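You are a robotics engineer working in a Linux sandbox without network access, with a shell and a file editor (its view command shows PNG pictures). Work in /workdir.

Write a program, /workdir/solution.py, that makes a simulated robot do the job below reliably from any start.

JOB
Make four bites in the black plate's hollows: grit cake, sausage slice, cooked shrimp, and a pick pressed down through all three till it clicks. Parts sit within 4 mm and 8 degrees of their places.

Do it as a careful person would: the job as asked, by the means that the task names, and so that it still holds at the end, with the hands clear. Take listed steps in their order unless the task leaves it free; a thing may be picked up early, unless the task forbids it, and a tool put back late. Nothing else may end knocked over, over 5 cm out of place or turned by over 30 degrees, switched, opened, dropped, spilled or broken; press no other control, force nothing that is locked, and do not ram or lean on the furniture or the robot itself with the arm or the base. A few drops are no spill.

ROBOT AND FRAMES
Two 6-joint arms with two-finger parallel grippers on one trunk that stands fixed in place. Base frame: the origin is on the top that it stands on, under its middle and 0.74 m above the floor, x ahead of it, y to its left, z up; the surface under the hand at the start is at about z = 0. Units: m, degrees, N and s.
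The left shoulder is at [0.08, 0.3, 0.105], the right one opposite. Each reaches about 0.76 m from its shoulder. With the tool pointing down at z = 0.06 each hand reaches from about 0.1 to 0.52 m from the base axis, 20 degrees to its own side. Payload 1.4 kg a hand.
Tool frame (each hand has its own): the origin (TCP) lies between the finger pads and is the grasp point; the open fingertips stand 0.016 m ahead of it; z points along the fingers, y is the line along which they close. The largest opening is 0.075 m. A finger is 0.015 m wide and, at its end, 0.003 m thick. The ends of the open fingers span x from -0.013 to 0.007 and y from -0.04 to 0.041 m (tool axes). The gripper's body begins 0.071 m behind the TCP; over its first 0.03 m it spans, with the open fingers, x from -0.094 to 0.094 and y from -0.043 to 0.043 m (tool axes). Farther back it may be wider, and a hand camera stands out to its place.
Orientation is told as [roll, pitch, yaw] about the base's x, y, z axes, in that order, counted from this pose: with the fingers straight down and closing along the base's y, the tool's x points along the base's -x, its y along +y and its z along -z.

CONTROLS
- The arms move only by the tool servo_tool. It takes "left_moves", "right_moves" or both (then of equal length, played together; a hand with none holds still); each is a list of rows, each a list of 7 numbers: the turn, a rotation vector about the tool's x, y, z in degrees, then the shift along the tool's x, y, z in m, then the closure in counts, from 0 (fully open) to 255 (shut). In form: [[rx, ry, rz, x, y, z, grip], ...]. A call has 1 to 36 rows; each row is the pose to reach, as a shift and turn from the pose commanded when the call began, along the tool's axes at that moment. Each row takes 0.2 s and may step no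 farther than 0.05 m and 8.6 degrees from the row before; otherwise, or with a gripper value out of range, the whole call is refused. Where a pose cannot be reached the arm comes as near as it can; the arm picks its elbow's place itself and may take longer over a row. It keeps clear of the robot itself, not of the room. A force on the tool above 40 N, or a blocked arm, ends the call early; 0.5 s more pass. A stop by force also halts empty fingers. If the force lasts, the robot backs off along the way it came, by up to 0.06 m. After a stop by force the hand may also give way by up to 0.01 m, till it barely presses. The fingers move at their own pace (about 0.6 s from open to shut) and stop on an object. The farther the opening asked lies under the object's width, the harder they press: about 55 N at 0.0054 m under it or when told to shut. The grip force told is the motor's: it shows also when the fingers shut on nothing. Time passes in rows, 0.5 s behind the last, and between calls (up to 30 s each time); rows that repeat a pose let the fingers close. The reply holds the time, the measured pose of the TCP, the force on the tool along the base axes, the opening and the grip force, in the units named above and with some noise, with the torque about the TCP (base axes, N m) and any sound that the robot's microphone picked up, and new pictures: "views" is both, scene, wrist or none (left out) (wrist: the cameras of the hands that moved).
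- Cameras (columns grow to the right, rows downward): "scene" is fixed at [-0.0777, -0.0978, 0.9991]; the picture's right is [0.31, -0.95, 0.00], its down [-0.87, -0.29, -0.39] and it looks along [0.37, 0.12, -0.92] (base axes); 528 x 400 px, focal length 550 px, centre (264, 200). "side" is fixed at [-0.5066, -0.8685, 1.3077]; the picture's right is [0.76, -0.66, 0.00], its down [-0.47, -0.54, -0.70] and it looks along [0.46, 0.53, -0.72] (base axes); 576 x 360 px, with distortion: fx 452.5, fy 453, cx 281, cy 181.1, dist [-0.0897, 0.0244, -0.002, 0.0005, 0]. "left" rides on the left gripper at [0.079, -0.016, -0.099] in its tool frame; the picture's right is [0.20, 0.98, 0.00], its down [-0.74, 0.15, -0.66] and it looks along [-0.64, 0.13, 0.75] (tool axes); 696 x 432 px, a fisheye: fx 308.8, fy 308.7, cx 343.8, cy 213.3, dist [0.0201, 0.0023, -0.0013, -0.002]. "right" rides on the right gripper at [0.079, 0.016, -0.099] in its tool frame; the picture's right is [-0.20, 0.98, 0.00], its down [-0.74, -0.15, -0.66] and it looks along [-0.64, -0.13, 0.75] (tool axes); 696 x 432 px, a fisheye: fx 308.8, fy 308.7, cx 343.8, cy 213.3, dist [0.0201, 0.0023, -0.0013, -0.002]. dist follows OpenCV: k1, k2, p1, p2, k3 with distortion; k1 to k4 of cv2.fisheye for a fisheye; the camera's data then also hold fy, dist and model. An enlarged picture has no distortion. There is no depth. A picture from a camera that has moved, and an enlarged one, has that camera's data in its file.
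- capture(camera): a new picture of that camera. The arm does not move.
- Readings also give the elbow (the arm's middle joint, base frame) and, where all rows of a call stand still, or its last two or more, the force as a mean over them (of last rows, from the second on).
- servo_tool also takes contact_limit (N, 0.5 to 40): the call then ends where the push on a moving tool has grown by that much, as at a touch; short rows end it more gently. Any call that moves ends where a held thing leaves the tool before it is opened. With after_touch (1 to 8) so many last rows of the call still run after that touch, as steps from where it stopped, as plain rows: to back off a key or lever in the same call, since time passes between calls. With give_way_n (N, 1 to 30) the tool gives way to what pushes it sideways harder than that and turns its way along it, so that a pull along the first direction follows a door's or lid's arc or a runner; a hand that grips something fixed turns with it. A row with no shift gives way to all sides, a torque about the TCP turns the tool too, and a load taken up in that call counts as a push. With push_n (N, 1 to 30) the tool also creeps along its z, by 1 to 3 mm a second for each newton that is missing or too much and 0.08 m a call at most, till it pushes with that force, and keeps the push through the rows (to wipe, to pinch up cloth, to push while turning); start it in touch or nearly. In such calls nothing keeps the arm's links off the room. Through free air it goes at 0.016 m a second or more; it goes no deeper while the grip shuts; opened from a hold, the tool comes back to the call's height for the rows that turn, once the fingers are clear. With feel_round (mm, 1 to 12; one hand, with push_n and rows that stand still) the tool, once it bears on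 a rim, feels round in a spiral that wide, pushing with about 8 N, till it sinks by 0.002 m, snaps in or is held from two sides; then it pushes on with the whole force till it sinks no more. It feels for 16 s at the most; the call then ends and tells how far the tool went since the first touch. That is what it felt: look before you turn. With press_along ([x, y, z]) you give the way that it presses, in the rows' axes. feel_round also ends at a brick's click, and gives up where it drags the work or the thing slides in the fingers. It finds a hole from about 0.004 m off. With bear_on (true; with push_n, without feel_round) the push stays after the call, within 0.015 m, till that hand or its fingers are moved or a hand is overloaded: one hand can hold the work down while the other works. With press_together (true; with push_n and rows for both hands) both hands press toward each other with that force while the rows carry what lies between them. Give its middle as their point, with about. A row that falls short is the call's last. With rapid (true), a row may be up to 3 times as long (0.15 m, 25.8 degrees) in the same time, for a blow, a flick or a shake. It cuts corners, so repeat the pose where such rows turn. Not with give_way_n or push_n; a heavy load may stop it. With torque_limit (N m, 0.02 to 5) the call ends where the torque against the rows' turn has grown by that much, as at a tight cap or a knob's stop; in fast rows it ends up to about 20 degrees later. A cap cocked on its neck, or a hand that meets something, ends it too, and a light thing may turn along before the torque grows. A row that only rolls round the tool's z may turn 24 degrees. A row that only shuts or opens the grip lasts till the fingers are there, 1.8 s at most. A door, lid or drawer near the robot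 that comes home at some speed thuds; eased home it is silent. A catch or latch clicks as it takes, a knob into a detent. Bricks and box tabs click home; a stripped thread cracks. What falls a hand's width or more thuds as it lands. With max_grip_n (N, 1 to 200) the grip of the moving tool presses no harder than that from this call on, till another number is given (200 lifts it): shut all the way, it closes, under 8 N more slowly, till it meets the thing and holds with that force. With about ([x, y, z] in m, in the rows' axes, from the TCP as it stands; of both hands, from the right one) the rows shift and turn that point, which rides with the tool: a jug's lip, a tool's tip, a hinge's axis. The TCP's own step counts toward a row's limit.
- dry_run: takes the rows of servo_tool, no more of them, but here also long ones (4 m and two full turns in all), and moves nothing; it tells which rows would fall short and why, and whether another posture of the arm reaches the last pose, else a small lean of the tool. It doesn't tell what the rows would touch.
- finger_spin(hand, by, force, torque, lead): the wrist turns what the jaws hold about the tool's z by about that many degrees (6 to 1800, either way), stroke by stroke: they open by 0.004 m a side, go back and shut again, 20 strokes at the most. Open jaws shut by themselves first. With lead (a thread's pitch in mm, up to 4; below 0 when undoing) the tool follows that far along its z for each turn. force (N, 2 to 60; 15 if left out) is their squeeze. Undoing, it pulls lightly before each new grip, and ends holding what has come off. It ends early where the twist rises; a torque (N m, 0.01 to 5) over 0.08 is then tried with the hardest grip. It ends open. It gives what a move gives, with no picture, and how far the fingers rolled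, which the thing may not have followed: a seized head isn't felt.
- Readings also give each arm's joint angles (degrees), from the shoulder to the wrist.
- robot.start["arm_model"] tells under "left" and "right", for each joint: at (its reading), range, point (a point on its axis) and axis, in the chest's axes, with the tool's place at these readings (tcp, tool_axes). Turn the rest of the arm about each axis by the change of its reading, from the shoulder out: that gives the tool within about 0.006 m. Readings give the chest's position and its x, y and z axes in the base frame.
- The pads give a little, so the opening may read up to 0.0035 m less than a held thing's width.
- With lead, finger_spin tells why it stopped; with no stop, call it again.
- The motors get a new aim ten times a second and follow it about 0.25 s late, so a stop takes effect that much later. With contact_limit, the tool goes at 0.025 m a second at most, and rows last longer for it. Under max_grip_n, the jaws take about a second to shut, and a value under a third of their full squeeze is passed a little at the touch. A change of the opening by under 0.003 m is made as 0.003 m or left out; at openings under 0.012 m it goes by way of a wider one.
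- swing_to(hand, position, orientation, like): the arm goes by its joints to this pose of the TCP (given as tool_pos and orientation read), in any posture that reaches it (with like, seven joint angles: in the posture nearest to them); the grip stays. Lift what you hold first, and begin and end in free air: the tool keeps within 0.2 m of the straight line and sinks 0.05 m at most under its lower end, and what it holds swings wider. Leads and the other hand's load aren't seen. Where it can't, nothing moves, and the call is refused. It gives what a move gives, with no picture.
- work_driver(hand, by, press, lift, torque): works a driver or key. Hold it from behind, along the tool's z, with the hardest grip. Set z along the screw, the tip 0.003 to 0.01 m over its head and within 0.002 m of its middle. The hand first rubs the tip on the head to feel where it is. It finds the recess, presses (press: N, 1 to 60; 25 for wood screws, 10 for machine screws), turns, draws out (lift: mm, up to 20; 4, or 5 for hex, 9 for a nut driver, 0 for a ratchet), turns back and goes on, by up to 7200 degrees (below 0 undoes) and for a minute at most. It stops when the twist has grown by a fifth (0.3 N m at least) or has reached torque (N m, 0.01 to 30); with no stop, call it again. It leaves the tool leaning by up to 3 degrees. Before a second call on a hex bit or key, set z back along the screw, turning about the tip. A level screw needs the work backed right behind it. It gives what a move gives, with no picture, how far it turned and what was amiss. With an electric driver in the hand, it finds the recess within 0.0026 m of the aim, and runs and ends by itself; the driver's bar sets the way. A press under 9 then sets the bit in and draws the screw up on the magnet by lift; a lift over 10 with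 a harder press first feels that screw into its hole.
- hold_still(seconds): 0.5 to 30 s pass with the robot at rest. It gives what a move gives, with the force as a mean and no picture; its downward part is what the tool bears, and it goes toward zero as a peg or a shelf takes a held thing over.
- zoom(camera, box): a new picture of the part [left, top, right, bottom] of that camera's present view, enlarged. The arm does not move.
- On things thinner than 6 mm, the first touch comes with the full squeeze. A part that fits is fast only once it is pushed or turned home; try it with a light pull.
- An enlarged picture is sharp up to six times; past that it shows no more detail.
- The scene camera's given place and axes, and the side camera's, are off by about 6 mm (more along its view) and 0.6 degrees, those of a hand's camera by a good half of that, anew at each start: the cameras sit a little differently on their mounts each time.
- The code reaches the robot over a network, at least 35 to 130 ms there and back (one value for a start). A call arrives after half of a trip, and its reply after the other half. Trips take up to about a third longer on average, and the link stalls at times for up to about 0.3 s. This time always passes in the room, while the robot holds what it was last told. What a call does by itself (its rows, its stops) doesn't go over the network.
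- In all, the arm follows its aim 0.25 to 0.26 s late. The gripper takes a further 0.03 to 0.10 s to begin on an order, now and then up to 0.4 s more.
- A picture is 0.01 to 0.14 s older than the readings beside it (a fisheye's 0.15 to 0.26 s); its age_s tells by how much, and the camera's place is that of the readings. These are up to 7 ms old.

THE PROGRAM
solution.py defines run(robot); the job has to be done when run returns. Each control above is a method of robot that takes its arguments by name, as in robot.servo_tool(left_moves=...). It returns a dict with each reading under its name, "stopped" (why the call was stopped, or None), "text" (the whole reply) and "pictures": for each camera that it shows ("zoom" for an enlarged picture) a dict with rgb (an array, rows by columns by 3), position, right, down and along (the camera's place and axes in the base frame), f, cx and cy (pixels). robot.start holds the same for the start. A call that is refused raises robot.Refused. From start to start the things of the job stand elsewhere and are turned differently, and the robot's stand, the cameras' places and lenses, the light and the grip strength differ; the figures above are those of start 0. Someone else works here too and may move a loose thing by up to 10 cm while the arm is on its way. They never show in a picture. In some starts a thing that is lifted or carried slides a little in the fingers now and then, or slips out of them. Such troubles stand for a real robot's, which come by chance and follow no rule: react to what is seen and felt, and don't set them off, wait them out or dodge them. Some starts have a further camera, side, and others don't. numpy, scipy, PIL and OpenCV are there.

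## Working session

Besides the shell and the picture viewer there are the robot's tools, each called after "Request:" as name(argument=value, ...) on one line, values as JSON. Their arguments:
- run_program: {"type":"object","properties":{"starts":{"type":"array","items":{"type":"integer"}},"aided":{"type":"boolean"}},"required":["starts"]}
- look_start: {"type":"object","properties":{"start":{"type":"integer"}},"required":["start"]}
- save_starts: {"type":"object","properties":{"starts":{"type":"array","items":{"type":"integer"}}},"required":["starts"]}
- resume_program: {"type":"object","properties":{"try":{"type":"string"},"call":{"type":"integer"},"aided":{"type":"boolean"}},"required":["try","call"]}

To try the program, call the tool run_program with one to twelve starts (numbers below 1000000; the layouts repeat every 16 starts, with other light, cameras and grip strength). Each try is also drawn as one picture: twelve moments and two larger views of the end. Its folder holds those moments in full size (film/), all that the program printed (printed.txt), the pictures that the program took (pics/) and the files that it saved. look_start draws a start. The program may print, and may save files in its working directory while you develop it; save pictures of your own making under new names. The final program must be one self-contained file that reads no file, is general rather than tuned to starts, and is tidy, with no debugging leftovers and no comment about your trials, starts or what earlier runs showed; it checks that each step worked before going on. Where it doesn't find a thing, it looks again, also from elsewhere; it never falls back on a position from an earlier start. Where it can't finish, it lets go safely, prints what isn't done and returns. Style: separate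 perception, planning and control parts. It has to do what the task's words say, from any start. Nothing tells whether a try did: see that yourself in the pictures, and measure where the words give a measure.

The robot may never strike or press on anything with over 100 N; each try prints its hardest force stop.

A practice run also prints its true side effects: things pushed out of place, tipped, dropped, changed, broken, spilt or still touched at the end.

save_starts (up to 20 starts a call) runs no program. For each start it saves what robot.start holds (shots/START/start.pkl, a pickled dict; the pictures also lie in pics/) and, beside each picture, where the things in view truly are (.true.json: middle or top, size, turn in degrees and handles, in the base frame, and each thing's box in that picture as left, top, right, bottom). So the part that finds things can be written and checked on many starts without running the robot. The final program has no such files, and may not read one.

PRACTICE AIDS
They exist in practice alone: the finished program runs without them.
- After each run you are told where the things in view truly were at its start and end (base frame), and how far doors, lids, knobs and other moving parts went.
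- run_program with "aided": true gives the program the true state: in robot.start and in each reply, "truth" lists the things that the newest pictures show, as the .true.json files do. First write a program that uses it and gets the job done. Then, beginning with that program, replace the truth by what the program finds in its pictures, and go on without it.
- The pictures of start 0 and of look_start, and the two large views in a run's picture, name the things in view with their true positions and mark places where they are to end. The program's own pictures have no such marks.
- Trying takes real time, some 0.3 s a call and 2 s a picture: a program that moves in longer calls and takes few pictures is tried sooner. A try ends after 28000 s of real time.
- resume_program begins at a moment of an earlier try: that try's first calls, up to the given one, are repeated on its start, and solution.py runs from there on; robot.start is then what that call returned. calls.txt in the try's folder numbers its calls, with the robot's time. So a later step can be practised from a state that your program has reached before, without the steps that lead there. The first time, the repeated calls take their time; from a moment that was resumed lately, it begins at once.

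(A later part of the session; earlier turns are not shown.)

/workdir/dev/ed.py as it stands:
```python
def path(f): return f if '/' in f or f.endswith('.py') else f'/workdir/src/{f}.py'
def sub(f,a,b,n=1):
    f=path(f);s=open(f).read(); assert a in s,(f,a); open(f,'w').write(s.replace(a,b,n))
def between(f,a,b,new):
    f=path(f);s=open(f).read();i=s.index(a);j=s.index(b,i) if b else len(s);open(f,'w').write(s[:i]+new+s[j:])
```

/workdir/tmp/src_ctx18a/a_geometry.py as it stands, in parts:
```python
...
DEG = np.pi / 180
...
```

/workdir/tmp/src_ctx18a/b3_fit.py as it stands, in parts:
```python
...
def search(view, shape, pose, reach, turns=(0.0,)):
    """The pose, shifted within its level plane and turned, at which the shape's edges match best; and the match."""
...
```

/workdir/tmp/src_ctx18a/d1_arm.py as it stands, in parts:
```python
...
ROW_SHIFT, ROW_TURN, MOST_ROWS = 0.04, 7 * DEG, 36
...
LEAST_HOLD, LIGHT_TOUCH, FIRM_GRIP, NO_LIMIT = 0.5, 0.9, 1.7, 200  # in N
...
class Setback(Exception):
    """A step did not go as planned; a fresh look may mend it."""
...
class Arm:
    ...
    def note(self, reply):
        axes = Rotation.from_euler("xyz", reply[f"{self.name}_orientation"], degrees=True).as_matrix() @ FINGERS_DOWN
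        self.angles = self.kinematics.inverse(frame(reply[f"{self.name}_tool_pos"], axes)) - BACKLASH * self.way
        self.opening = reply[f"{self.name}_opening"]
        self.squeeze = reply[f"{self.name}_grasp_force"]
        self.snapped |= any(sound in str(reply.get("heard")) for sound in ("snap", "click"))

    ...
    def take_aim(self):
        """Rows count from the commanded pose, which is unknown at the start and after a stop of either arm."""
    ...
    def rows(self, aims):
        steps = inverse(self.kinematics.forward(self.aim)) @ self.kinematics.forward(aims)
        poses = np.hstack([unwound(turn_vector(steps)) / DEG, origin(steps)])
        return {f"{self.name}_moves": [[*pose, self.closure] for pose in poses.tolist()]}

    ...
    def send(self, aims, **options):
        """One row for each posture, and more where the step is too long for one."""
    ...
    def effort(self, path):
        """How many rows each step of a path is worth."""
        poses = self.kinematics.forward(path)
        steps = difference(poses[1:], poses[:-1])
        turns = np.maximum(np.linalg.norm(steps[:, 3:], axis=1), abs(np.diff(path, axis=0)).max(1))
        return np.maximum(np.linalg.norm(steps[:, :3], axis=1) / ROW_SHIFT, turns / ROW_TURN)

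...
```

```bash
cd /workdir && awk '($1>=334 && $1<=372) || ($1>=462 && $1<=515)' runs/081_start139/trace.txt | grep -v "aim-read" | cut -c1-160; awk '$1>=75 && $1<=100' runs/081_start97/trace.txt | grep -v "aim-read" | cut -c1-160; grep -c BARRED runs/081*/trace.txt
```

```text
336 497   measure saus [0.258 0.202 0.001] d [1.9 0.6 0.5 0.0] sup 0.90 cand 0.91 vs true [-0.7 -1.3 0.4] tilt 0
336 497 LEFT LOOSE sausage slice 1 [-282.0 -46.9 0.4] 
338 499   settle [-0.3 0.2 0.7 0.0 -0.3 -0.3] calls 1
339 501   settle [0.1 0.3 -0.6 -0.2 -0.1 0.3] calls 1
341 504   shut 0.0436 0.1 N asked 0.0433 
343 506   shut 0.0408 1.6 N asked 0.0412 
346 510   shut 0.0428 0.1 N asked 0.0428 
348 512   shut 0.0404 2.7 N asked 0.0404 
350 514 SETBACK the left arm stopped: stopped in row 6 (left hand): the held thing left the tool; the commanded pose is now the measured one
350 514   get clear holding sausage slice opening 0.0404 tool [0.254 0.204 0.062]
351 514   take aim [-0.0 -0.1 -0.1 -0.0 0.0 -0.0]
353 515 SETBACK the left arm stopped: stopped in row 1 (left hand): the held thing left the tool; the commanded pose is now the measured one
353 515   get clear holding sausage slice opening 0.0404 tool [0.253 0.205 0.064]
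354 516   take aim [-0.1 -0.4 -0.2 -0.0 0.0 -0.0]
356 517 SETBACK the left arm stopped: stopped in row 2 (left hand): the held thing left the tool; the commanded pose is now the measured one
356 517   get clear holding sausage slice opening 0.0404 tool [0.254 0.205 0.070]
357 518   take aim [0.0 0.0 0.0 0.0 0.0 0.0]
360 519   held saus d(tool) [0.1 -0.1 0.2 -0.0 0.0 0.0] sup 0.83 tilt 0.2 grip 2.6 vs true [-0.8 -1.6 -0.3] tilt 0
363 524   held saus d(tool) [-0.0 0.2 0.1 -0.0 0.0 0.0] sup 0.87 tilt 0.2 grip 2.3 vs true [0.4 -2.4 0.1] tilt 0
367 532   settle [-0.3 -0.6 -0.5 -0.1 -0.1 -0.0] calls 4
370 538   settle [-0.3 0.6 -0.2 0.0 0.1 -0.1] calls 3
462 642   measure shri [0.449 -0.098 0.004] d [-0.1 0.7 -0.5 -0.3] sup 0.82 cand 0.90 vs true [-0.2 0.2 0.4] tilt 0 yaw -0
462 642 LEFT LOOSE shrimp 2 [-63.8 151.8 4.4] -272.2
464 645   settle [-1.2 -0.4 -0.8 -0.2 0.4 -0.0] calls 1
468 653   settle [0.0 0.3 -0.5 -0.1 0.1 -0.0] calls 4
470 656   shut 0.0416 0.1 N asked 0.0421 
472 658   shut 0.0392 3.6 N asked 0.0392 
474 659 SETBACK the right arm stopped: stopped in row 2 (right hand): the held thing left the tool; the commanded pose is now the measured one
474 659   get clear holding shrimp opening 0.0392 tool [0.447 -0.100 0.032]
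475 660   take aim [0.3 -0.6 -0.2 -0.0 0.1 -0.1]
478 662   held shri d(tool) [-0.0 0.3 -0.3 0.1 0.7 -0.3] sup 0.77 tilt 1.0 grip 3.2 vs true [0.7 0.0 1.1] tilt 0 yaw 0
481 664   held shri d(tool) [0.2 -0.2 -0.6 0.1 0.5 -0.2] sup 0.66 tilt 0.6 grip 4.0 vs true [-0.3 0.2 1.9] tilt 1 yaw 1
486 674   settle [-0.3 0.6 -0.5 -0.4 -0.1 -0.2] calls 5
488 679 SETBACK the right arm stopped: stopped in row 7 (right hand): the held thing left the tool; the commanded pose is now the measured one
488 679   get clear holding shrimp opening 0.0392 tool [0.447 -0.101 0.024]
489 680   take aim [0.3 -0.5 0.0 0.0 -0.0 -0.1]
492 682   held shri d(tool) [0.1 0.1 0.2 -0.1 1.3 -0.9] sup 0.74 tilt 1.2 grip 3.9 vs true [0.6 0.1 1.2] tilt 0 yaw 2
495 684   held shri d(tool) [0.2 -0.1 -0.4 0.2 0.4 0.3] sup 0.69 tilt 0.7 grip 3.8 vs true [0.0 0.4 1.7] tilt 1 yaw 1
497 688   settle [-0.2 -0.1 -0.9 -0.1 -0.0 -0.0] calls 2
499 693 SETBACK the right arm stopped: stopped in row 7 (right hand): the held thing left the tool; the commanded pose is now the measured one
499 693   get clear holding shrimp opening 0.0392 tool [0.447 -0.101 0.023]
500 694   take aim [0.8 -1.0 0.0 0.0 0.0 -0.1]
503 696   held shri d(tool) [-0.0 -0.1 0.1 0.1 1.4 -0.2] sup 0.71 tilt 1.5 grip 3.1 vs true [0.1 -0.1 1.3] tilt 0 yaw 1
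506 698   held shri d(tool) [0.1 0.1 0.0 -0.0 0.3 -0.2] sup 0.74 tilt 1.6 grip 3.4 vs true [-0.1 0.5 2.3] tilt 2 yaw 1
510 706   settle [0.7 -0.0 0.7 0.0 -0.2 -0.1] calls 4
512 710   settle [0.6 -0.5 -0.2 0.0 -0.0 0.0] calls 2
77 114   measure grit [0.132 0.038 0.000] d [0.8 -0.4 0.8 -0.0] sup 0.92 cand 0.88 vs true [0.6 0.2 0.4] tilt 0
77 114 LEFT LOOSE grit cake 3 [-223.6 -137.7 0.4] 
79 117   settle [-0.4 1.1 -1.7 0.1 0.2 -0.2] calls 1
80 119   settle [-0.0 0.1 -0.2 0.1 0.2 0.0] calls 1
82 122   shut 0.0475 1.9 N asked 0.0000 
85 124   held grit d(tool) [0.2 0.0 1.3 0.0 0.0 -0.0] sup 0.91 tilt 0.6 grip 1.6 vs true [0.4 -0.7 -0.5] tilt 1
87 128 SETBACK the right arm stopped: stopped in row 10 (right hand): the held thing left the tool; the commanded pose is now the measured one
87 128   get clear holding grit cake opening 0.0332 tool [0.264 -0.186 0.077]
88 128   take aim [0.1 0.3 0.1 0.1 0.0 0.0]
91 129   held grit d(tool) [0.0 0.0 0.0 0.0 0.0 0.0] sup 0.00 tilt 1.0 grip 0.0 vs true [43.7 7.1 43.2] tilt 0
92 131 SETBACK the grit cake has left the fingers
96 137   measure pick [0.242 -0.338 0.005] d [-0.5 0.6 0.1 0.0] sup 0.91 cand 1.00 vs true [0.8 2.8 0.1] tilt 3
97 137   measure saus [0.124 -0.064 0.000] d [0.2 -0.8 0.3 -0.0] sup 0.91 cand 1.00 vs true [-0.5 -0.5 0.3] tilt 0
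98 137   measure saus [0.132 -0.159 0.000] d [1.6 -0.3 0.1 -0.0] sup 0.89 cand 1.00 vs true [0.0 0.0 0.1] tilt 0
99 137   measure grit [0.059 0.148 -0.001] d [-1.6 0.5 -0.5 -0.0] sup 0.90 cand 1.00 vs true [0.3 -0.7 -0.5] tilt 0
100 137   measure saus [0.387 0.278 -0.000] d [2.0 0.8 -0.2 0.0] sup 0.87 cand 1.00 vs true [-1.0 -0.3 -0.2] tilt 0
runs/081_start101/trace.txt:0
runs/081_start123/trace.txt:0
runs/081_start139/trace.txt:0
runs/081_start15/trace.txt:0
runs/081_start155/trace.txt:0
runs/081_start27/trace.txt:0
runs/081_start31/trace.txt:0
runs/081_start43/trace.txt:0
runs/081_start59/trace.txt:0
runs/081_start95/trace.txt:0
runs/081_start97/trace.txt:0
runs/081_start99/trace.txt:0
```

```bash
cd /workdir && grep -h "SETBACK\|NOWAY" runs/0[678]*_start*/trace.txt | grep -v "meet the robot\|no free way\|out of reach" | sed -E 's/^[0-9]+ [0-9]+ //; s/row [0-9]+//; s/(left|right) (arm|hand)/X/g' | cut -c1-90 | sort | uniq -c | sort -rn | head -30; grep "left the fingers" runs/0[5678]*_start*/trace.txt | sed -E 's/runs.//; s/.trace.txt//' | awk '{print $1,$2,$5,$6}' | tr '\n' ';'; ls -d runs/0[678]*_start* | wc -l
```

```text
     52 NOWAY the pick did not go home
     24 SETBACK a grit cake is no longer where it was
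     19 SETBACK the X stopped: stopped in  (X): the held thing left the tool; the commanded pose i
     12 NOWAY the grit cake sits askew in the fingers
     10 SETBACK a shrimp is no longer where it was
      9 SETBACK the grit cake has left the fingers
      8 NOWAY the shrimp cannot be left as it is held
      6 SETBACK the recipe card is not to be seen
      4 SETBACK a sausage slice is no longer where it was
      3 SETBACK the shrimp has left the fingers
      3 SETBACK the fingers did not get round a grit cake
      3 SETBACK a pick is no longer where it was
      2 SETBACK the fingers did not get round a sausage slice
      2 NOWAY the grit cake of bite 1 has moved
      1 SETBACK the plate was not seen often enough in one place
      1 SETBACK the plate is not where it was
      1 SETBACK the fingers did not get round a pick
      1 SETBACK the fingers did not close on a grit cake
      1 NOWAY the shrimp of bite 1 has moved
      1 NOWAY the sausage slice of bite 1 has moved
      1 NOWAY the grit cake of bite 2 has moved
      1 NOWAY the grit cake cannot be left as it is held
056_start20:269 359 grit cake;056_start32:177 227 grit cake;060_start20:122 174 grit cake;060_start22:442 608 shrimp has;060_start36:130 144 grit cake;060_start36:427 554 grit cake;064_start36:378 485 shrimp has;069_start45:146 213 grit cake;069_start54:534 731 shrimp has;070_start55:144 195 grit cake;073_start75:155 208 grit cake;076_start86:123 174 grit cake;076_start91:187 235 grit cake;081_start97:92 131 grit cake;132
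```

```bash
cd /workdir && grep "NOWAY" runs/0[678]*_start*/trace.txt | grep -v "meet the robot\|no free way" | sed -E 's/runs.//; s/.trace.txt:[0-9]+ [0-9]+ NOWAY//' | sort | uniq -c; cat > tmp/e18c.py <<'EOF'
import sys; sys.path.insert(0,'/workdir/dev')
from ed import *
between('d1_arm','    def send(','    def effort(','''    def send(self, aims, **options):
        """One row for each posture, and more where the step is too long for one.

        The robot may take a soft part's give for its loss and stop; the move goes on if the part is still felt.
        """
        aims = np.clip([self.aim, *aims], self.kinematics.low + 1.5 * DEG, self.kinematics.high - 1.5 * DEG)
        counts = 1 + (self.effort(aims) / 1.15).astype(int)
        aims = np.vstack([np.linspace(*step, count + 1)[1:] for *step, count in zip(aims, aims[1:], counts)])
        done = len(np.array_split(aims, 1 + (len(aims) - 1) // MOST_ROWS)[0])
        rows, opening, self.aim = self.rows(aims[:done]), self.opening, None
        reply = self.robot.servo_tool(**rows, **options)
        self.note(reply)
        loss = re.search(r"row (\\d+).*held thing left", reply["stopped"] or "")
        if loss and self.squeeze > LIGHT_TOUCH and abs(self.opening - opening) < 0.001:
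            done = int(loss[1])
            self.take_aim()
        elif reply["stopped"] or "out of reach" in reply["text"]:
            raise Setback(f"the {self.name} arm stopped: {reply['stopped'] or 'out of reach'}")
        else:
            self.aim = aims[done - 1]
        if done < len(aims):
            self.send(aims[done:], **options)

''')
EOF
```

```text
      1 060_start20 the grit cake sits askew in the fingers
      1 060_start25 the pick did not go home
      1 060_start36 the grit cake cannot be left as it is held
     10 060_start36 the grit cake sits askew in the fingers
     30 060_start36 the pick did not go home
      1 060_start4 the grit cake sits askew in the fingers
      2 064_start10 the pick did not go home
      1 064_start26 the grit cake of bite 1 has moved
      2 064_start26 the pick did not go home
      1 064_start26 the sausage slice of bite 1 has moved
      1 064_start26 the shrimp of bite 1 has moved
      1 064_start27 the shrimp cannot be left as it is held
      1 068_start27 the shrimp cannot be left as it is held
      1 068_start31 the pick did not go home
      1 068_start38 the pick did not go home
      1 069_start39 the pick did not go home
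      1 069_start41 the pick did not go home
      1 069_start50 the pick did not go home
      1 069_start53 the pick did not go home
      1 069_start54 the pick did not go home
      1 069_start54 the shrimp cannot be left as it is held
      1 070_start57 the grit cake of bite 1 has moved
      1 070_start57 the pick did not go home
      1 070_start63 the grit cake of bite 2 has moved
      1 070_start64 the pick did not go home
      1 070_start66 the pick did not go home
      1 076_start80 the pick did not go home
      1 076_start86 the pick did not go home
      2 076_start86 the shrimp cannot be left as it is held
      2 076_start87 the pick did not go home
      1 076_start88 the pick did not go home
      1 079_start27 the shrimp cannot be left as it is held
      1 079_start75 the shrimp cannot be left as it is held
      1 079_start80 the pick did not go home
      1 081_start139 the shrimp cannot be left as it is held
      1 081_start99 the pick did not go home
```

```bash
cd /workdir && cat tmp/e18c.py && wc -l src/* && cat dev/build.sh
```

```text
import sys; sys.path.insert(0,'/workdir/dev')
from ed import *
between('d1_arm','    def send(','    def effort(','''    def send(self, aims, **options):
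        """One row for each posture, and more where the step is too long for one.

        The robot may take a soft part's give for its loss and stop; the move goes on if the part is still felt.
        """
        aims = np.clip([self.aim, *aims], self.kinematics.low + 1.5 * DEG, self.kinematics.high - 1.5 * DEG)
        counts = 1 + (self.effort(aims) / 1.15).astype(int)
        aims = np.vstack([np.linspace(*step, count + 1)[1:] for *step, count in zip(aims, aims[1:], counts)])
        done = len(np.array_split(aims, 1 + (len(aims) - 1) // MOST_ROWS)[0])
        rows, opening, self.aim = self.rows(aims[:done]), self.opening, None
        reply = self.robot.servo_tool(**rows, **options)
        self.note(reply)
        loss = re.search(r"row (\\d+).*held thing left", reply["stopped"] or "")
        if loss and self.squeeze > LIGHT_TOUCH and abs(self.opening - opening) < 0.001:
            done = int(loss[1])
            self.take_aim()
        elif reply["stopped"] or "out of reach" in reply["text"]:
            raise Setback(f"the {self.name} arm stopped: {reply['stopped'] or 'out of reach'}")
        else:
            self.aim = aims[done - 1]
        if done < len(aims):
            self.send(aims[done:], **options)

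''')
   47 src/a2_things.py
  112 src/a_geometry.py
  122 src/b0_shapes.py
  134 src/b1_view.py
   82 src/b2_find.py
   71 src/b3_fit.py
   59 src/b4_calibrate.py
   46 src/b5_measure.py
   98 src/c1_kinematics.py
  157 src/c2_room.py
  145 src/c3_world.py
  139 src/c4_moves.py
  262 src/d1_arm.py
  466 src/d2_job.py
 1940 total
#!/bin/bash
# usage: build.sh [tail files]
cd /workdir; cat src/a_geometry.py src/a2_things.py src/b1_view.py src/b0_shapes.py src/b[2-9]*.py src/c*.py src/d*.py "$@" > ${OUT:-solution.py}
```

```bash
cd /workdir && cat src/d1_arm.py
```

```text
# ========================================================================================= control

BACKLASH = np.array([0.16, 0.04, 0.01, 0.03, 0.07, 0.04]) * DEG
FRICTION_LAG = np.array([0.24, 0.53, 0.55, 0.55, 0.48, 0.38]) * DEG + BACKLASH
STIFFNESS = np.array([80, 80, 80, 10, 10, 10])  # of the motors, in N m per radian
BENDING = SAG / 7  # that the readings do not show, per N m
RUN_UPS = np.array(list(itertools.product(*[[-1.9, -1.2, -0.7, 0.7, 1.2, 1.9]] * 5, [0.8]))) * DEG
HELD_UP = 0.005  # a tool that stays so far over its aim rests on something
ROW_SHIFT, ROW_TURN, MOST_ROWS = 0.04, 7 * DEG, 36
SHUT = 255
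GRIP_STEP = 0.003  # the least that the opening can change by
RUN_IN = 0.0013  # from so much wider than firm food, one step holds it without a dent
FOOD_STIFFNESS = 2200  # in N/m
LEAST_HOLD, LIGHT_TOUCH, FIRM_GRIP, NO_LIMIT = 0.5, 0.9, 1.7, 200  # in N
HAND_BOX = [194, 4, 494, 304]  # the part of a hand's picture with the fingertips and what lies under them


class Setback(Exception):
    """A step did not go as planned; a fresh look may mend it."""


class NoWay(Setback):
    """A move could not be made, but nothing has been upset; another choice may do."""


def closure_for(opening):
    return int(np.clip(np.round((1 - opening / FULL_OPENING) * SHUT), 0, SHUT))


class Arm:
    """Moves one arm by its joints, making up for their friction."""

    def __init__(self, robot, name):
        self.robot, self.name = robot, name
        self.kinematics = Kinematics(robot.start["arm_model"][name], robot.start["chest position"])
        self.way = np.zeros(6)  # that each joint last moved
        self.snapped = self.calibrated = False
        self.note(robot.start)
        self.mount = inverse(self.kinematics.forward(self.angles)) @ camera_pose(robot.start["pictures"][name])
        self.aim = None
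        self.closure, self.limit = 0, NO_LIMIT
        self.lag = np.array([-FRICTION_LAG, FRICTION_LAG])

    def note(self, reply):
        axes = Rotation.from_euler("xyz", reply[f"{self.name}_orientation"], degrees=True).as_matrix() @ FINGERS_DOWN
        self.angles = self.kinematics.inverse(frame(reply[f"{self.name}_tool_pos"], axes)) - BACKLASH * self.way
        self.opening = reply[f"{self.name}_opening"]
        self.squeeze = reply[f"{self.name}_grasp_force"]
        self.snapped |= any(sound in str(reply.get("heard")) for sound in ("snap", "click"))

    @property
    def tool(self):
        return self.kinematics.tool(self.angles)

    def take_aim(self):
        """Rows count from the commanded pose, which is unknown at the start and after a stop of either arm."""
        angles = np.clip(self.angles, self.kinematics.low + 2 * DEG, self.kinematics.high - 2 * DEG)
        pose = self.kinematics.forward(angles)
        orientation = Rotation.from_matrix(pose[:3, :3] @ FINGERS_DOWN).as_euler("xyz", degrees=True).tolist()
        try:
            self.note(self.robot.swing_to(hand=self.name, position=origin(pose).tolist(), orientation=orientation))
        except self.robot.Refused:
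            self.note(self.robot.hold_still(seconds=0.5))
        self.aim = angles

    def rows(self, aims):
        steps = inverse(self.kinematics.forward(self.aim)) @ self.kinematics.forward(aims)
        poses = np.hstack([unwound(turn_vector(steps)) / DEG, origin(steps)])
        return {f"{self.name}_moves": [[*pose, self.closure] for pose in poses.tolist()]}

    def first_barred(self, postures):
        """The index of the first of these postures that the robot would not let the arm reach, if any."""
        if self.aim is None:
            self.take_aim()
        try:
            short = re.search(r"fall short: row (\d+)", self.robot.dry_run(**self.rows(postures))["text"])
        except self.robot.Refused:
            return 0
        return int(short[1]) - 1 if short else None

    def barred_leg(self, route):
        each = MOST_ROWS // (len(route) - 1)
        index = self.first_barred(np.vstack([np.linspace(*leg, each + 1)[1:] for leg in zip(route, route[1:])]))
        return None if index is None else index // each

    def may_go(self, tool):
        """Whether the robot lets the arm go to this pose, and a little nearer to its body."""
        out, across = self.kinematics.bearings(self.angles[0])
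        postures = self.kinematics.solve(shifted(tool, 0.004 * np.array([across, -across, -out])))
        postures = postures[self.kinematics.margin(postures) > 2 * DEG]
        return len(postures) > 0 and self.first_barred(postures) is None

    def send(self, aims, **options):
        """One row for each posture, and more where the step is too long for one."""
        aims = np.clip([self.aim, *aims], self.kinematics.low + 1.5 * DEG, self.kinematics.high - 1.5 * DEG)
        counts = 1 + (self.effort(aims) / 1.15).astype(int)
        aims = np.vstack([np.linspace(*step, count + 1)[1:] for *step, count in zip(aims, aims[1:], counts)])
        for batch in np.array_split(aims, 1 + (len(aims) - 1) // MOST_ROWS):
            try:
                reply = self.robot.servo_tool(**self.rows(batch), **options)
            except self.robot.Refused as refusal:
                self.aim = None
                raise Setback(f"the {self.name} arm's move was refused: {refusal}")
            self.note(reply)
            self.aim = batch[-1]
            if reply["stopped"] or "out of reach" in reply["text"]:
                self.aim = None
                raise Setback(f"the {self.name} arm stopped: {reply['stopped'] or 'out of reach'}")

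    def effort(self, path):
        """How many rows each step of a path is worth."""
        poses = self.kinematics.forward(path)
        steps = difference(poses[1:], poses[:-1])
        turns = np.maximum(np.linalg.norm(steps[:, 3:], axis=1), abs(np.diff(path, axis=0)).max(1))
        return np.maximum(np.linalg.norm(steps[:, :3], axis=1) / ROW_SHIFT, turns / ROW_TURN)

    def follow(self, path, still=0.12 * DEG):
        """Goes through postures; each joint that moves is led by its lag in that direction."""
        if self.aim is None:
            self.take_aim()
        aims, last = [self.aim], self.angles
        for angles in path:
            moving = (abs(angles - last) > still) | (np.sign(angles - last) == self.way)
            self.way, last = np.where(moving, np.sign(angles - last), self.way), np.where(moving, angles, last)
            aims.append(np.where(moving, angles + np.where(self.way > 0, self.lag[1], self.lag[0]), aims[-1]))
        self.send(aims[1:] + aims[-1:])

    def travel(self, route):
        """Along straight lines in the joints, gathering and losing speed gently."""
        fine = np.vstack([np.linspace(*leg, 40) for leg in zip([self.angles, *route[1:-1]], route[1:])])
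        marks = np.r_[0, np.cumsum(self.effort(fine) + 1e-9)]
        count = int(marks[-1]) + 3
        speeds = np.minimum(np.minimum(np.arange(1, count + 1), np.arange(count, 0, -1)), 3)
        stops = np.cumsum([*speeds, 0, 0]) / speeds.sum() * marks[-1]
        self.follow(np.column_stack([np.interp(stops, marks, column) for column in fine.T]))

    def line(self, tool, step):
        """Postures on the straight way to a pose of the tool."""
        change = difference(tool, self.tool)
        count = 1 + int(max(np.linalg.norm(change[:3]) / step, np.linalg.norm(change[3:]) / (3 * DEG)))
        path = self.kinematics.solve(nudged(self.tool, np.outer(np.arange(1, count + 1) / count, change)))
        if self.kinematics.margin(path).min() < 0:
            raise Setback(f"the {self.name} arm cannot reach there")
        return path

    def slide(self, tool, step=0.012):
        self.follow(self.line(tool, step))

    def way_up(self, heights, slope):
        """Postures at these heights over the tool and away from the shoulder by slope, as far as the arm can go."""
        way = UP + slope * self.kinematics.bearings(self.angles[0])[0]
        path = self.kinematics.solve(shifted(self.tool, np.outer(heights, way)))
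        path = path[np.logical_and.accumulate((self.kinematics.margin(path) > 2 * DEG) & (path[:, 2] > 10 * DEG))]
        return path[:self.first_barred(path)] if len(path) else path

    def rise(self, height):
        """Straight up; outward as well where that leads higher."""
        heights, paths = np.linspace(0, height, 2 + int(height / 0.008))[1:], []
        for slope in (0, 0.5, 1.0):
            paths.append(self.way_up(heights, slope))
            if len(paths[-1]) == len(heights):
                break
        self.follow(max(paths, key=len))

    def settle(self, tool, point, sideways=0.0007, upright=0.0015, tries=9, rise=0.007):
        """Brings a point of the tool to its place from above with all joints sliding, which repeats well.

        Returns the miss. It asks less as its tries run out, and gives up where the tool is twice held up.
        """
        goal, spot = self.line(tool, 1.0)[-1], frame(point)
        beside = self.kinematics.tool(goal + 1e-5 * np.eye(6))
        motion = difference(beside @ spot, self.kinematics.tool(goal) @ spot).T / 1e-5
        moves = RUN_UPS @ motion[:3].T
        run_up = RUN_UPS[np.argmin(np.linalg.norm(moves[:, :2], axis=1) + 0.3 * abs(moves[:, 2] - rise))]
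        weights = 1 / np.array([0.0003] * 3 + [0.3 * DEG] * 3)
        gain = np.linalg.pinv(np.vstack([motion * weights[:, None], np.eye(6) / (0.15 * DEG)]))[:, :6] * weights
        sides, bounds = ((run_up < 0).astype(int), np.arange(6)), np.outer([0, 2.2], -np.sign(run_up) * FRICTION_LAG)
        miss = np.zeros(6)
        for attempt in range(tries):
            lead_in = self.line(self.kinematics.tool(goal + run_up), 0.015)
            self.follow([*lead_in, *(goal + np.outer([1, 0.6, 0.3, 0.1, 0], run_up))])
            earlier, miss = miss, difference(tool @ spot, self.tool @ spot)
            if miss[2] > -HELD_UP:
                self.lag[sides] = np.clip(self.lag[sides] + 0.5 * gain @ miss, *np.sort(bounds, axis=0))
            near = np.linalg.norm(miss[:2]) < sideways * (1 + (attempt / 5) ** 2) and abs(miss[2]) < upright
            if near or max(miss[2], earlier[2]) < -HELD_UP:
                break
        return miss

    def press(self, tool, forces):
        """Presses straight down from this pose, harder step by step, until something clicks. Tells whether it did."""
        drift = np.zeros(6)
        for force in forces:
            drift[2] = difference(self.tool, tool)[2] - 0.001
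            angles = self.kinematics.solve(nudged(tool, drift))
            torques = -force * self.kinematics.jacobian(angles)[2]
            bend, spring = torques * BENDING, torques / STIFFNESS
            aim = angles + bend + spring + np.clip(spring, -FRICTION_LAG, FRICTION_LAG)
            self.send(self.aim + np.outer([1 / 3, 2 / 3, 1, 1, 1], aim - self.aim))
            if self.snapped:
                break
            drift += [0.6, 0.6, 0, 0.4, 0.4, 0.4] * difference(tool, self.kinematics.tool(self.angles - bend))
        self.send(np.linspace(self.aim, self.angles, 4)[1:])
        return self.snapped

    def snapshot(self):
        return Snapshot(self.robot.zoom(camera=self.name, box=HAND_BOX)["pictures"]["zoom"], self.angles, self.opening)

    def look(self):
        return hand_view(self.snapshot(), self.kinematics, self.mount)

    def set_fingers(self, opening, limit):
        if self.aim is None:
            self.take_aim()
        self.closure, self.limit = closure_for(opening), limit
        self.send([self.aim] * 3, max_grip_n=limit)

    def open(self, opening):
        """A limit on the grip stays until the fingers have let go."""
        if self.closure != closure_for(opening):
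            self.set_fingers(opening, self.limit if self.closure == SHUT else NO_LIMIT)

    def let_go(self, width):
        """Fingers that cannot open stick in a hollow; they take hold again and open a little higher up."""
        asked = max(self.opening + 0.002, width) + PLAY_TO_LEAVE
        for _ in range(3):
            self.open(asked)
            if self.opening > asked - GRIP_STEP:
                break
            self.close(self.opening - GRIP_STEP)
            self.rise(0.003)

    def close(self, opening, limit=NO_LIMIT):
        """The robot may take a soft part's give for its loss and stop, which does no harm here."""
        with contextlib.suppress(Setback):
            self.set_fingers(opening, limit)
        self.squeeze = np.mean([self.squeeze, self.robot.hold_still(seconds=0.5)[f"{self.name}_grasp_force"]])

    def pinch(self, width):
        """A step of the fingers from a touch would dent firm food, so they take a single one from just outside it."""
        self.close(width + RUN_IN)
        if self.squeeze < LIGHT_TOUCH and self.opening > width:
            self.close(self.opening - 0.8 * GRIP_STEP)

    def grasp(self, kind):
        """Closes on a part, and anew from where it was felt while the hold is too light. Tells whether it is held."""
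        width = kind.width
        for _ in range(7):
            if kind.force:
                self.close(0, kind.force)
            else:
                self.pinch(width)
            if self.squeeze > FIRM_GRIP or self.opening < 0.75 * kind.width:
                break
            width = self.opening + self.squeeze / FOOD_STIFFNESS
            self.open(width + RUN_IN + 2 * GRIP_STEP)
        return self.holds(kind)

    def holds(self, kind):
        return self.squeeze > LEAST_HOLD and 0.75 < self.opening / kind.width < 1.1
```

```bash
cd /workdir && cat src/d2_job.py
```

```text
LOOKOUT_AZIMUTHS = np.array([40, -20, -80, 145, 100]) * DEG
FLAT = np.array([1, 1, 0, 0, 0, 1])
MOST_SETBACKS = 14
MOST_ATTEMPTS = 4  # to place a part before it is put back and taken anew


class Job:
    """Surveys the table and moves the parts one by one, checking each."""

    def __init__(self, robot):
        self.robot = robot
        self.arms = [Arm(robot, name) for name in ("right", "left")]
        self.world = World([arm.kinematics for arm in self.arms])
        self.scene_pose = camera_pose(robot.start["pictures"]["scene"])
        self.busy = None  # the arm that is not parked
        self.last_goal = None  # an arm and the posture that it was sent to
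        self.move, self.in_hand = None, None  # of the part that is held
        self.came_from, self.attempts = None, 0
        self.phantoms = []  # parts that were not there when the hand came
        self.maybes = []  # doubtful finds since the last survey

    # ------------------------------------------------------------------ getting about

    def go(self, arm, posture, slack=0.003):
        """Takes an arm to a posture, with the other one parked."""
        if np.isnan(posture).any():
            raise NoWay(f"the {arm.name} arm is too short")
        if self.busy is not arm:
            self.park()
            arm.aim = None
        load = load_balls(self.move.part.kind, self.in_hand) if self.move and self.move.arm is arm else ()
        self.last_goal = arm, posture
        space = self.world.space(arm.kinematics, slack=slack)
        route = plan_route(space, arm.angles, posture, arm.opening, load, arm.barred_leg)
        if route is None:
            raise NoWay(f"the {arm.name} arm has no free way")
        self.busy = arm
        arm.travel(route)

    def park(self):
        if self.busy:
            self.go(self.busy, parked(self.busy.kinematics))
            self.busy = None

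    def shun(self):
        if self.last_goal:
            arm, posture = self.last_goal
            self.world.shunned[arm.kinematics].append(posture)

    def fold_arms(self):
        """Parks the arms before anything is known of the table: up first, then aside."""
        for arm in self.arms:
            kinematics = arm.kinematics
            folded = np.r_[arm.angles[0], parked(kinematics)[1:4], arm.angles[4:]]
            arm.travel([arm.angles, *raised(kinematics, arm.angles, 0.07), folded, parked(kinematics)])

    # ------------------------------------------------------------------ looking

    def scene_view(self):
        return View(self.robot.capture(camera="scene")["pictures"]["scene"], self.scene_pose)

    def overview(self, arm):
        """All that a hand's camera sees."""
        picture = self.robot.capture(camera=arm.name)["pictures"][arm.name]
        return hand_view(Snapshot(picture, arm.angles, arm.opening), arm.kinematics, arm.mount)

    def viewpoints(self, view):
        """This view; then, while more are asked for, that of each parked hand after a swing high over the table."""
        yield view
        for arm in self.arms:
            arm.aim = None
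            arm.travel([arm.angles, lookout(arm.kinematics, LOOKOUT_AZIMUTHS[1])])
            other = self.overview(arm)
            arm.travel([arm.angles, parked(arm.kinematics)])
            yield other

    def close_up(self, camera, whole, part):
        point = apply(part.pose, part.kind.height * UP)
        middle, half = whole.project(point), max(0.06 * whole.scale(point), 50)
        box = np.clip([middle - half, middle + half], 0, whole.rgb.shape[1::-1]).astype(int).ravel().tolist()
        return View(self.robot.zoom(camera=camera, box=box)["pictures"]["zoom"], whole.pose)

    def locate_plate(self, view):
        """The first time, the plate's size also tells how high the scene camera is."""
        doubt, fits = spread(0.01, 0.01 if self.world.plate is None else 0.0001, 0.01, 3), []
        for other in self.viewpoints(view):
            guess = find_plate(TopView(other, PLATE_SIZE[2]))
            if other is not view:
                guess = search(view, PLATE_OUTLINE, guess, 0.14, np.arange(-9, 10, 3) * DEG)[0]
            fits.append(refine(view, PLATE_OUTLINE, guess, doubt, (5, 4, 3, 2)))
            if fits[0].support > VERY_SURE:
                break
        fit = best_fit(fits)
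        if fit.support < SURE:
            raise Setback("the plate is not to be seen")
        self.world.move_plate(level(origin(fit.pose) * [1, 1, 0], heading(fit.pose)))
        view.pose = self.scene_pose = shifted(self.scene_pose, -origin(fit.pose) * UP)

    def locate_card(self, view):
        """The arms keep clear of the recipe card and of the wall behind it."""
        for other in self.viewpoints(view):
            guess = find_card(TopView(other, 0.0))
            fit = refine(other, CARD_SHAPE, guess, spread(0.02, 0.0001, 0.01, 3), (10, 8, 6, 4, 3))
            if fit.support > SURE:
                self.world.card = fit.pose
            if self.world.card is not None:
                return
        raise Setback("the recipe card is not to be seen")

    def locate_part(self, view, part, reach, most_turn=24):
        """Measures a loose part; anew if it may lie at another height than was expected."""
        def measure(part, reach, most_turn):
            seen = measure_part(view, part, reach, 0.0002 if self.world.on_plate(part) else 0.001, most_turn)
            resting = seen.pose if part.kind is PICK else self.world.laid(seen, origin(view.pose))
            return seen, Part(part.kind, resting, seen.score)

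        seen, laid = measure(part, reach, most_turn)
        if abs(origin(laid.pose)[2] - origin(part.pose)[2]) < 0.002:
            return laid
        _, again = measure(laid, 0.006, 8)
        return again if again.score > seen.score - 0.1 else seen

    def add_parts(self, camera, whole, table):
        """Adds the loose parts that a view shows, each confirmed in a close-up. What fell may also lie on a bite."""
        world = self.world
        found = find_parts(whole.without(solids(world.loose + world.placed()), 1), table)
        candidates = [(part, 0.008) for part in found if not world.behind_card(part, origin(whole.pose))]
        candidates += [(Part(kind, world.site(hollow) @ level(KINDS[len(bite)].seat * UP)), 0.045, 180)
                       for hollow, bite in enumerate(world.bites) if bite for kind in KINDS[len(bite):-1]]
        for candidate, *reach in candidates:
            wanted = world.short_of(candidate.kind) and not is_among(candidate, world.loose)
            if wanted and whole.shows(origin(candidate.pose)):
                part = self.locate_part(self.close_up(camera, whole, candidate), candidate, *reach)
                if not is_among(part, world.loose):
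                    certain = part.score > VERY_SURE and not is_among(part, self.phantoms)
                    (world.loose if certain else self.maybes).append(part)

    def add_if_short(self, parts):
        for part in parts:
            if self.world.short_of(part.kind) and not is_among(part, self.world.loose):
                self.world.loose.append(part)

    def review_bite(self, whole, hollow):
        """Strikes off the parts of a bite that no longer show there, unless something covers them."""
        world = self.world
        for part in reversed(world.stack(hollow)):
            covered = any(apart(part.pose, stray.pose) < 0.04 for stray in world.strays())
            if covered or not world.in_sight(part, origin(whole.pose)):
                break
            if measure_part(self.close_up("scene", whole, part), part, 0.004, 0.0002).score > SURE:
                break
            world.bites[hollow].pop()

    def survey(self):
        """Finds everything afresh with the arms parked. Parts that do not show are taken to lie where they did."""
        self.park()
        world, view = self.world, self.scene_view()
        self.locate_plate(view)
        self.locate_card(view)
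        top = TopView(view, 0.0)
        earlier, world.loose, self.maybes = world.loose, world.strays(), []
        self.add_parts("scene", view, top.table)
        placed = len(world.placed())
        for hollow in range(len(HOLLOWS)):
            self.review_bite(view, hollow)
        if len(world.placed()) < placed:
            self.add_parts("scene", view, top.table)
        self.add_if_short(earlier)
        world.map_table([top, TopView(View(self.robot.start["pictures"]["scene"], self.scene_pose), 0.0)])

    def search_further(self):
        """While parts are missing, each arm swings round to uncover the table and to look for itself.

        If that does not help, the likeliest of the doubtful finds are taken on trust.
        """
        for arm, azimuth in itertools.product(self.arms, LOOKOUT_AZIMUTHS):
            if not any(self.world.short_of(kind) for kind in KINDS):
                break
            try:
                self.go(arm, lookout(arm.kinematics, azimuth))
            except NoWay:
                continue
            self.add_parts("scene", self.scene_view(), None)
            self.add_parts(arm.name, self.overview(arm), None)
        doubts = {part: 0.1 * sum(is_among(part, [other]) for other in self.phantoms) - part.score
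                  for part in self.maybes}
        self.add_if_short(part for part in sorted(doubts, key=doubts.get) if part.score > 0.8 * SURE)

    def calibrate_arm(self, arm):
        """Finds an arm's errors from its views of the plate, and ties it to the scene camera there."""
        kinematics, plate, snapshots = arm.kinematics, self.world.plate, []
        arm.open(FULL_OPENING)
        for posture in calibration_postures(self.world.space(kinematics, slack=0.02), plate):
            with contextlib.suppress(NoWay):
                self.go(arm, posture, 0.02)
                snapshots.append(arm.snapshot())
        self.park()
        self.locate_plate(self.scene_view())
        if len(snapshots) < 4 or apart(plate, self.world.plate) > 0.003:
            raise Setback("the plate was not seen often enough in one place")
        mount, support = find_mount(snapshots, arm.mount)
        mount, seen, misfits = calibrate(snapshots, kinematics, mount, plate, 0.012)
        if support < SURE or np.sum(misfits < 6) < len(misfits) - 1:
            kinematics.set_errors(USUAL_ERRORS[:6], USUAL_ERRORS[6:12])
            raise Setback(f"the {arm.name} hand's views of the plate do not agree")
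        arm.mount, arm.calibrated, kinematics.stand = mount, True, plate @ inverse(seen) @ kinematics.stand

    def align(self, view):
        """Puts the plate where a hand's view shows it."""
        world = self.world
        fit = measure_plate(view.without(solids(world.loose + world.placed()), 8), world.plate)
        if fit.support < SURE or apart(fit.pose, world.plate) > 0.01:
            raise Setback("the plate is not where it was")
        world.move_plate(level(origin(fit.pose), heading(fit.pose)))

    def find_again(self, arm, part, reach):
        """Measures a loose part under the hand. Returns how far off it was."""
        view = arm.look()
        if self.world.on_plate(part):
            self.align(view)
        seen = self.locate_part(view, part, reach)
        if seen.score < SURE:
            self.world.loose.remove(part)
            self.phantoms.append(part)
            raise Setback(f"a {part.kind.name} is no longer where it was")
        miss, part.pose = difference(seen.pose, part.pose), seen.pose
        return miss

    # ------------------------------------------------------------------ taking

    def choose(self, kind, hollows):
        """The next move towards this step, with less room if it must be. What lies astray on the plate comes first."""
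        world, strays = self.world, self.world.strays()
        parts = strays[:1] or [part for part in world.loose if part.kind is kind]
        if not parts:
            raise Setback(f"no {kind.name} is to be found")
        lacking = world.lacking(parts[0].kind)[:len(parts)]
        if strays:
            lacking = [min(hollows, key=lambda hollow: apart(world.site(hollow), parts[0].pose))]
        for world.least_room in (LEAST_ROOM, 0, -LEAST_ROOM):
            move = choose_move(world, self.arms, parts, lacking, hollows, self.busy)
            if move.cost >= NO_WAY or move.part.kind is not kind or len(strays) > 1:
                move = choose_relay(world, self.arms, move.part, move.hollow)
            if move.cost < NO_WAY:
                return move
        raise Setback(f"a {move.part.kind.name} lies out of reach")

    def sight(self, move):
        """Brings the open hand over the part and looks. Tells whether the part lies as planned for."""
        arm, part, kind = move.arm, move.part, move.part.kind
        if self.busy is not arm:
            self.park()
        arm.open(kind.width + PLAY_TO_TAKE)
        self.go(arm, arm.kinematics.solve(hover(part.pose @ move.grip, kind)))
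        miss = self.find_again(arm, part, 0.02)
        return np.linalg.norm(miss[:2]) < 0.009 and abs(miss[5]) < 10 * DEG

    def take(self, move):
        arm, part, kind = move.arm, move.part, move.part.kind
        tool = shifted(part.pose @ move.grip, 0.0007 * self.world.on_plate(part) * UP)
        if not arm.may_go(tool):
            raise NoWay(f"the {arm.name} arm would meet the robot's body")
        for height, within in ((0.005, 0.002), (0, 0.001)):
            miss = arm.settle(shifted(tool, height * UP), PAD_POINT, within, within)
            if np.linalg.norm(miss[:3]) > 0.004:
                raise Setback(f"the fingers did not get round a {kind.name}")
        if not arm.grasp(kind):
            arm.open(kind.width + PLAY_TO_TAKE)
            raise Setback(f"the fingers did not close on a {kind.name}")
        self.world.loose.remove(part)
        self.world.retakes[kind, move.hollow] += self.world.on_plate(part)
        off_middle = (origin(inverse(arm.tool) @ part.pose) - origin(inverse(move.grip)))[1]
        self.move, self.in_hand = move, frame([0, -off_middle, 0]) @ inverse(arm.tool) @ part.pose
        self.came_from, self.attempts, tool = part.pose, 0, arm.tool
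        arm.rise(kind.lift)
        self.check_load()
        if kind is PICK:
            self.came_from = level([*origin(tool @ self.in_hand)[:2], origin(part.pose)[2]])

    def check_load(self):
        """Measures how the held part sits in the fingers, and returns the rest of that view."""
        arm, kind = self.move.arm, self.move.part.kind
        view = arm.look()
        held = measure_held(view, Part(kind, arm.tool @ self.in_hand), arm.tool, arm.opening)
        if held.score > (0.8 * SURE if arm.holds(kind) else VERY_SURE):
            self.in_hand = inverse(arm.tool) @ held.pose
        elif not arm.holds(kind):
            self.move = None
            arm.open(kind.width + PLAY_TO_TAKE)
            raise Setback(f"the {kind.name} has left the fingers")
        elif self.move.spot is not self.came_from:
            self.turn_back()
            raise NoWay(f"the {kind.name} sits askew in the fingers")
        return view.without(solids([held]), 5)

    def turn_back(self):
        """The held part is to go back to where it came from."""
        self.move = self.move._replace(hollow=None, spot=self.came_from)

    # ------------------------------------------------------------------ placing

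    def target(self):
        move = self.move
        return move.spot if move.hollow is None else self.world.goal(move.part.kind, move.hollow)

    def check_bite(self, view, hollow):
        """The top part of a bite must still sit well; else it has to be placed anew."""
        for part in self.world.stack(hollow)[-1:]:
            seen = measure_part(view, part, 0.012, 0.0002)
            if seen.score < SURE:
                self.world.bites[hollow].pop()
                raise Setback(f"the {part.kind.name} of bite {hollow + 1} is not to be seen")
            if apart(seen.pose, part.pose) > 0.003 or abs(wrap(heading(seen.pose) - heading(part.pose))) > 10 * DEG:
                self.world.bites[hollow].pop()
                self.world.loose.append(seen)
                if not self.world.accept(seen, hollow):
                    self.turn_back()
                    raise NoWay(f"the {part.kind.name} of bite {hollow + 1} has moved")
            else:
                half_way = nudged(part.pose, difference(seen.pose, part.pose) * FLAT / 2)
                self.world.bites[hollow][-1].pose = inverse(self.world.site(hollow)) @ half_way

    def bring(self):
        """Carries the held part over its target and looks at both. Returns the pose for the part."""
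        arm, kind = self.move.arm, self.move.part.kind
        spin, cost = choose_release(self.world.space(arm.kinematics), kind, self.target(), self.in_hand)
        if np.isinf(cost) and self.move.spot is not self.came_from:
            self.turn_back()
            raise NoWay(f"the {kind.name} cannot be left as it is held")
        self.go(arm, arm.kinematics.solve(hover(self.target() @ spin @ inverse(self.in_hand), kind)))
        view = self.check_load()
        if self.move.hollow is not None:
            self.align(view)
            self.check_bite(view, self.move.hollow)
        return self.target() @ spin

    def set_down(self, arm, tool):
        """Brings the part just over its place. If it were pressed on, the hand would sink as the fingers open."""
        def lower_to(height, *tolerances):
            return height - arm.settle(shifted(tool, height * UP), origin(self.in_hand), *tolerances)[2]

        reached = lower_to(0.007)
        if reached < 0.011:
            reached = lower_to(0.0012, 0.0009, 0.003, 5)
        elif self.move.hollow is not None:
            raise Setback(f"something lies under the {self.move.part.kind.name}")
        if reached > 0.0026:
            lower_to(reached + 0.001, 0.0009, 0.003, 5)

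    def thread(self, arm, tool):
        """Leads the pick's tip through the shrimp's curl and down the holes. Tells whether it went in."""
        for height, tries in ((0.046, 7), (0.03, 7), (0.021, 1)):
            miss = arm.settle(shifted(tool, height * UP), origin(self.in_hand), tries=tries)
            if np.linalg.norm(miss[:2]) > 0.0025 or miss[2] < -0.0035:
                return False
        for height, leeway in ((0.01, 0.004), (0.005, 0.005)):
            arm.slide(shifted(tool, height * UP), 0.004)
            if difference(arm.tool, tool)[2] > height + leeway:
                return False
        return True

    def set_pick(self, arm, tool):
        """Stands the pick in the holder, or presses it home in a bite."""
        arm.snapped = False
        forces = range(3, 15 + 4 * self.attempts, 3)
        if not self.thread(arm, tool) or (self.move.hollow is not None and not arm.press(tool, forces)):
            arm.rise(PICK.lift - difference(arm.tool, tool)[2])
            raise NoWay("the pick did not go home")

    def centre_bite(self, arm, tool, hollow):
        """The press drags a bite aside; it is eased back to the hollow's middle by its pick."""
        middle, tip = origin(self.world.site(hollow)), origin(arm.tool @ self.in_hand)
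        if np.linalg.norm((tip - middle)[:2]) > 0.001:
            tool = shifted(tool, np.r_[middle[:2], tip[2] + 0.001] - origin(tool @ self.in_hand))
            arm.settle(tool, origin(self.in_hand), tries=5, rise=0.003)

    def place(self):
        """Leaves the held part at its target. It counts for a bite if it is then seen to sit well."""
        self.attempts += 1
        if self.attempts > MOST_ATTEMPTS:
            self.turn_back()
        arm, kind, hollow = self.move.arm, self.move.part.kind, self.move.hollow
        part = Part(kind, self.bring())
        tool = part.pose @ inverse(self.in_hand)
        (self.set_pick if kind is PICK else self.set_down)(arm, tool)
        self.move = None
        self.world.loose.append(part)
        if kind is PICK and hollow is not None:
            self.world.accept(part, hollow)
            with contextlib.suppress(Setback):
                self.centre_bite(arm, tool, hollow)
        arm.let_go(kind.width)
        arm.rise(kind.lift)
        arm.slide(hover(tool, kind))
        if part in self.world.loose:
            self.find_again(arm, part, 0.012)
            if hollow is not None:
                self.world.accept(part, hollow)

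    # ------------------------------------------------------------------ the whole

    def get_clear(self):
        """Lifts the hand out of the work, and puts back what it still holds."""
        if self.busy:
            height = min(origin(self.busy.kinematics.tool(self.last_goal[1]))[2], 0.14)
            self.busy.rise(max(height - origin(self.busy.tool)[2], 0.005))
        if self.move:
            self.turn_back()
            with contextlib.suppress(Setback):
                self.check_load()
        if self.move:
            self.place()

    def take_stock(self):
        """Gets clear of the work and finds out how things stand."""
        if self.world.plate is None:
            self.fold_arms()
        self.get_clear()
        self.survey()
        for arm in self.arms:
            if not arm.calibrated:
                self.calibrate_arm(arm)
        self.search_further()

    def build(self):
        for _ in range(3 * len(KINDS) * len(HOLLOWS)):
            try:
                if self.move:
                    self.place()
                elif step := self.world.next_step():
                    move = self.choose(*step)
                    if self.sight(move) and not (move.hollow is not None and self.world.accept(move.part, move.hollow)):
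                        self.take(move)
                else:
                    return
            except NoWay:
                self.shun()

    def work(self):
        """Builds until a survey finds all four bites whole."""
        for _ in range(MOST_SETBACKS):
            try:
                self.take_stock()
                if not self.world.next_step():
                    return
                self.build()
            except (Setback, self.robot.Refused) as setback:
                print(f"Setback: {setback}.")
                self.shun()
        for _ in range(MOST_ATTEMPTS):
            with contextlib.suppress(Setback):
                self.get_clear()
                return self.park()

    def report(self):
        for hollow, bite in enumerate(self.world.bites):
            lacks = ", ".join(kind.name for kind in KINDS[len(bite):])
            print(f"Bite {hollow + 1}:", f"not done, it lacks: {lacks}." if lacks else "done.")


def run(robot):
    job = Job(robot)
    job.work()
    job.report()
```

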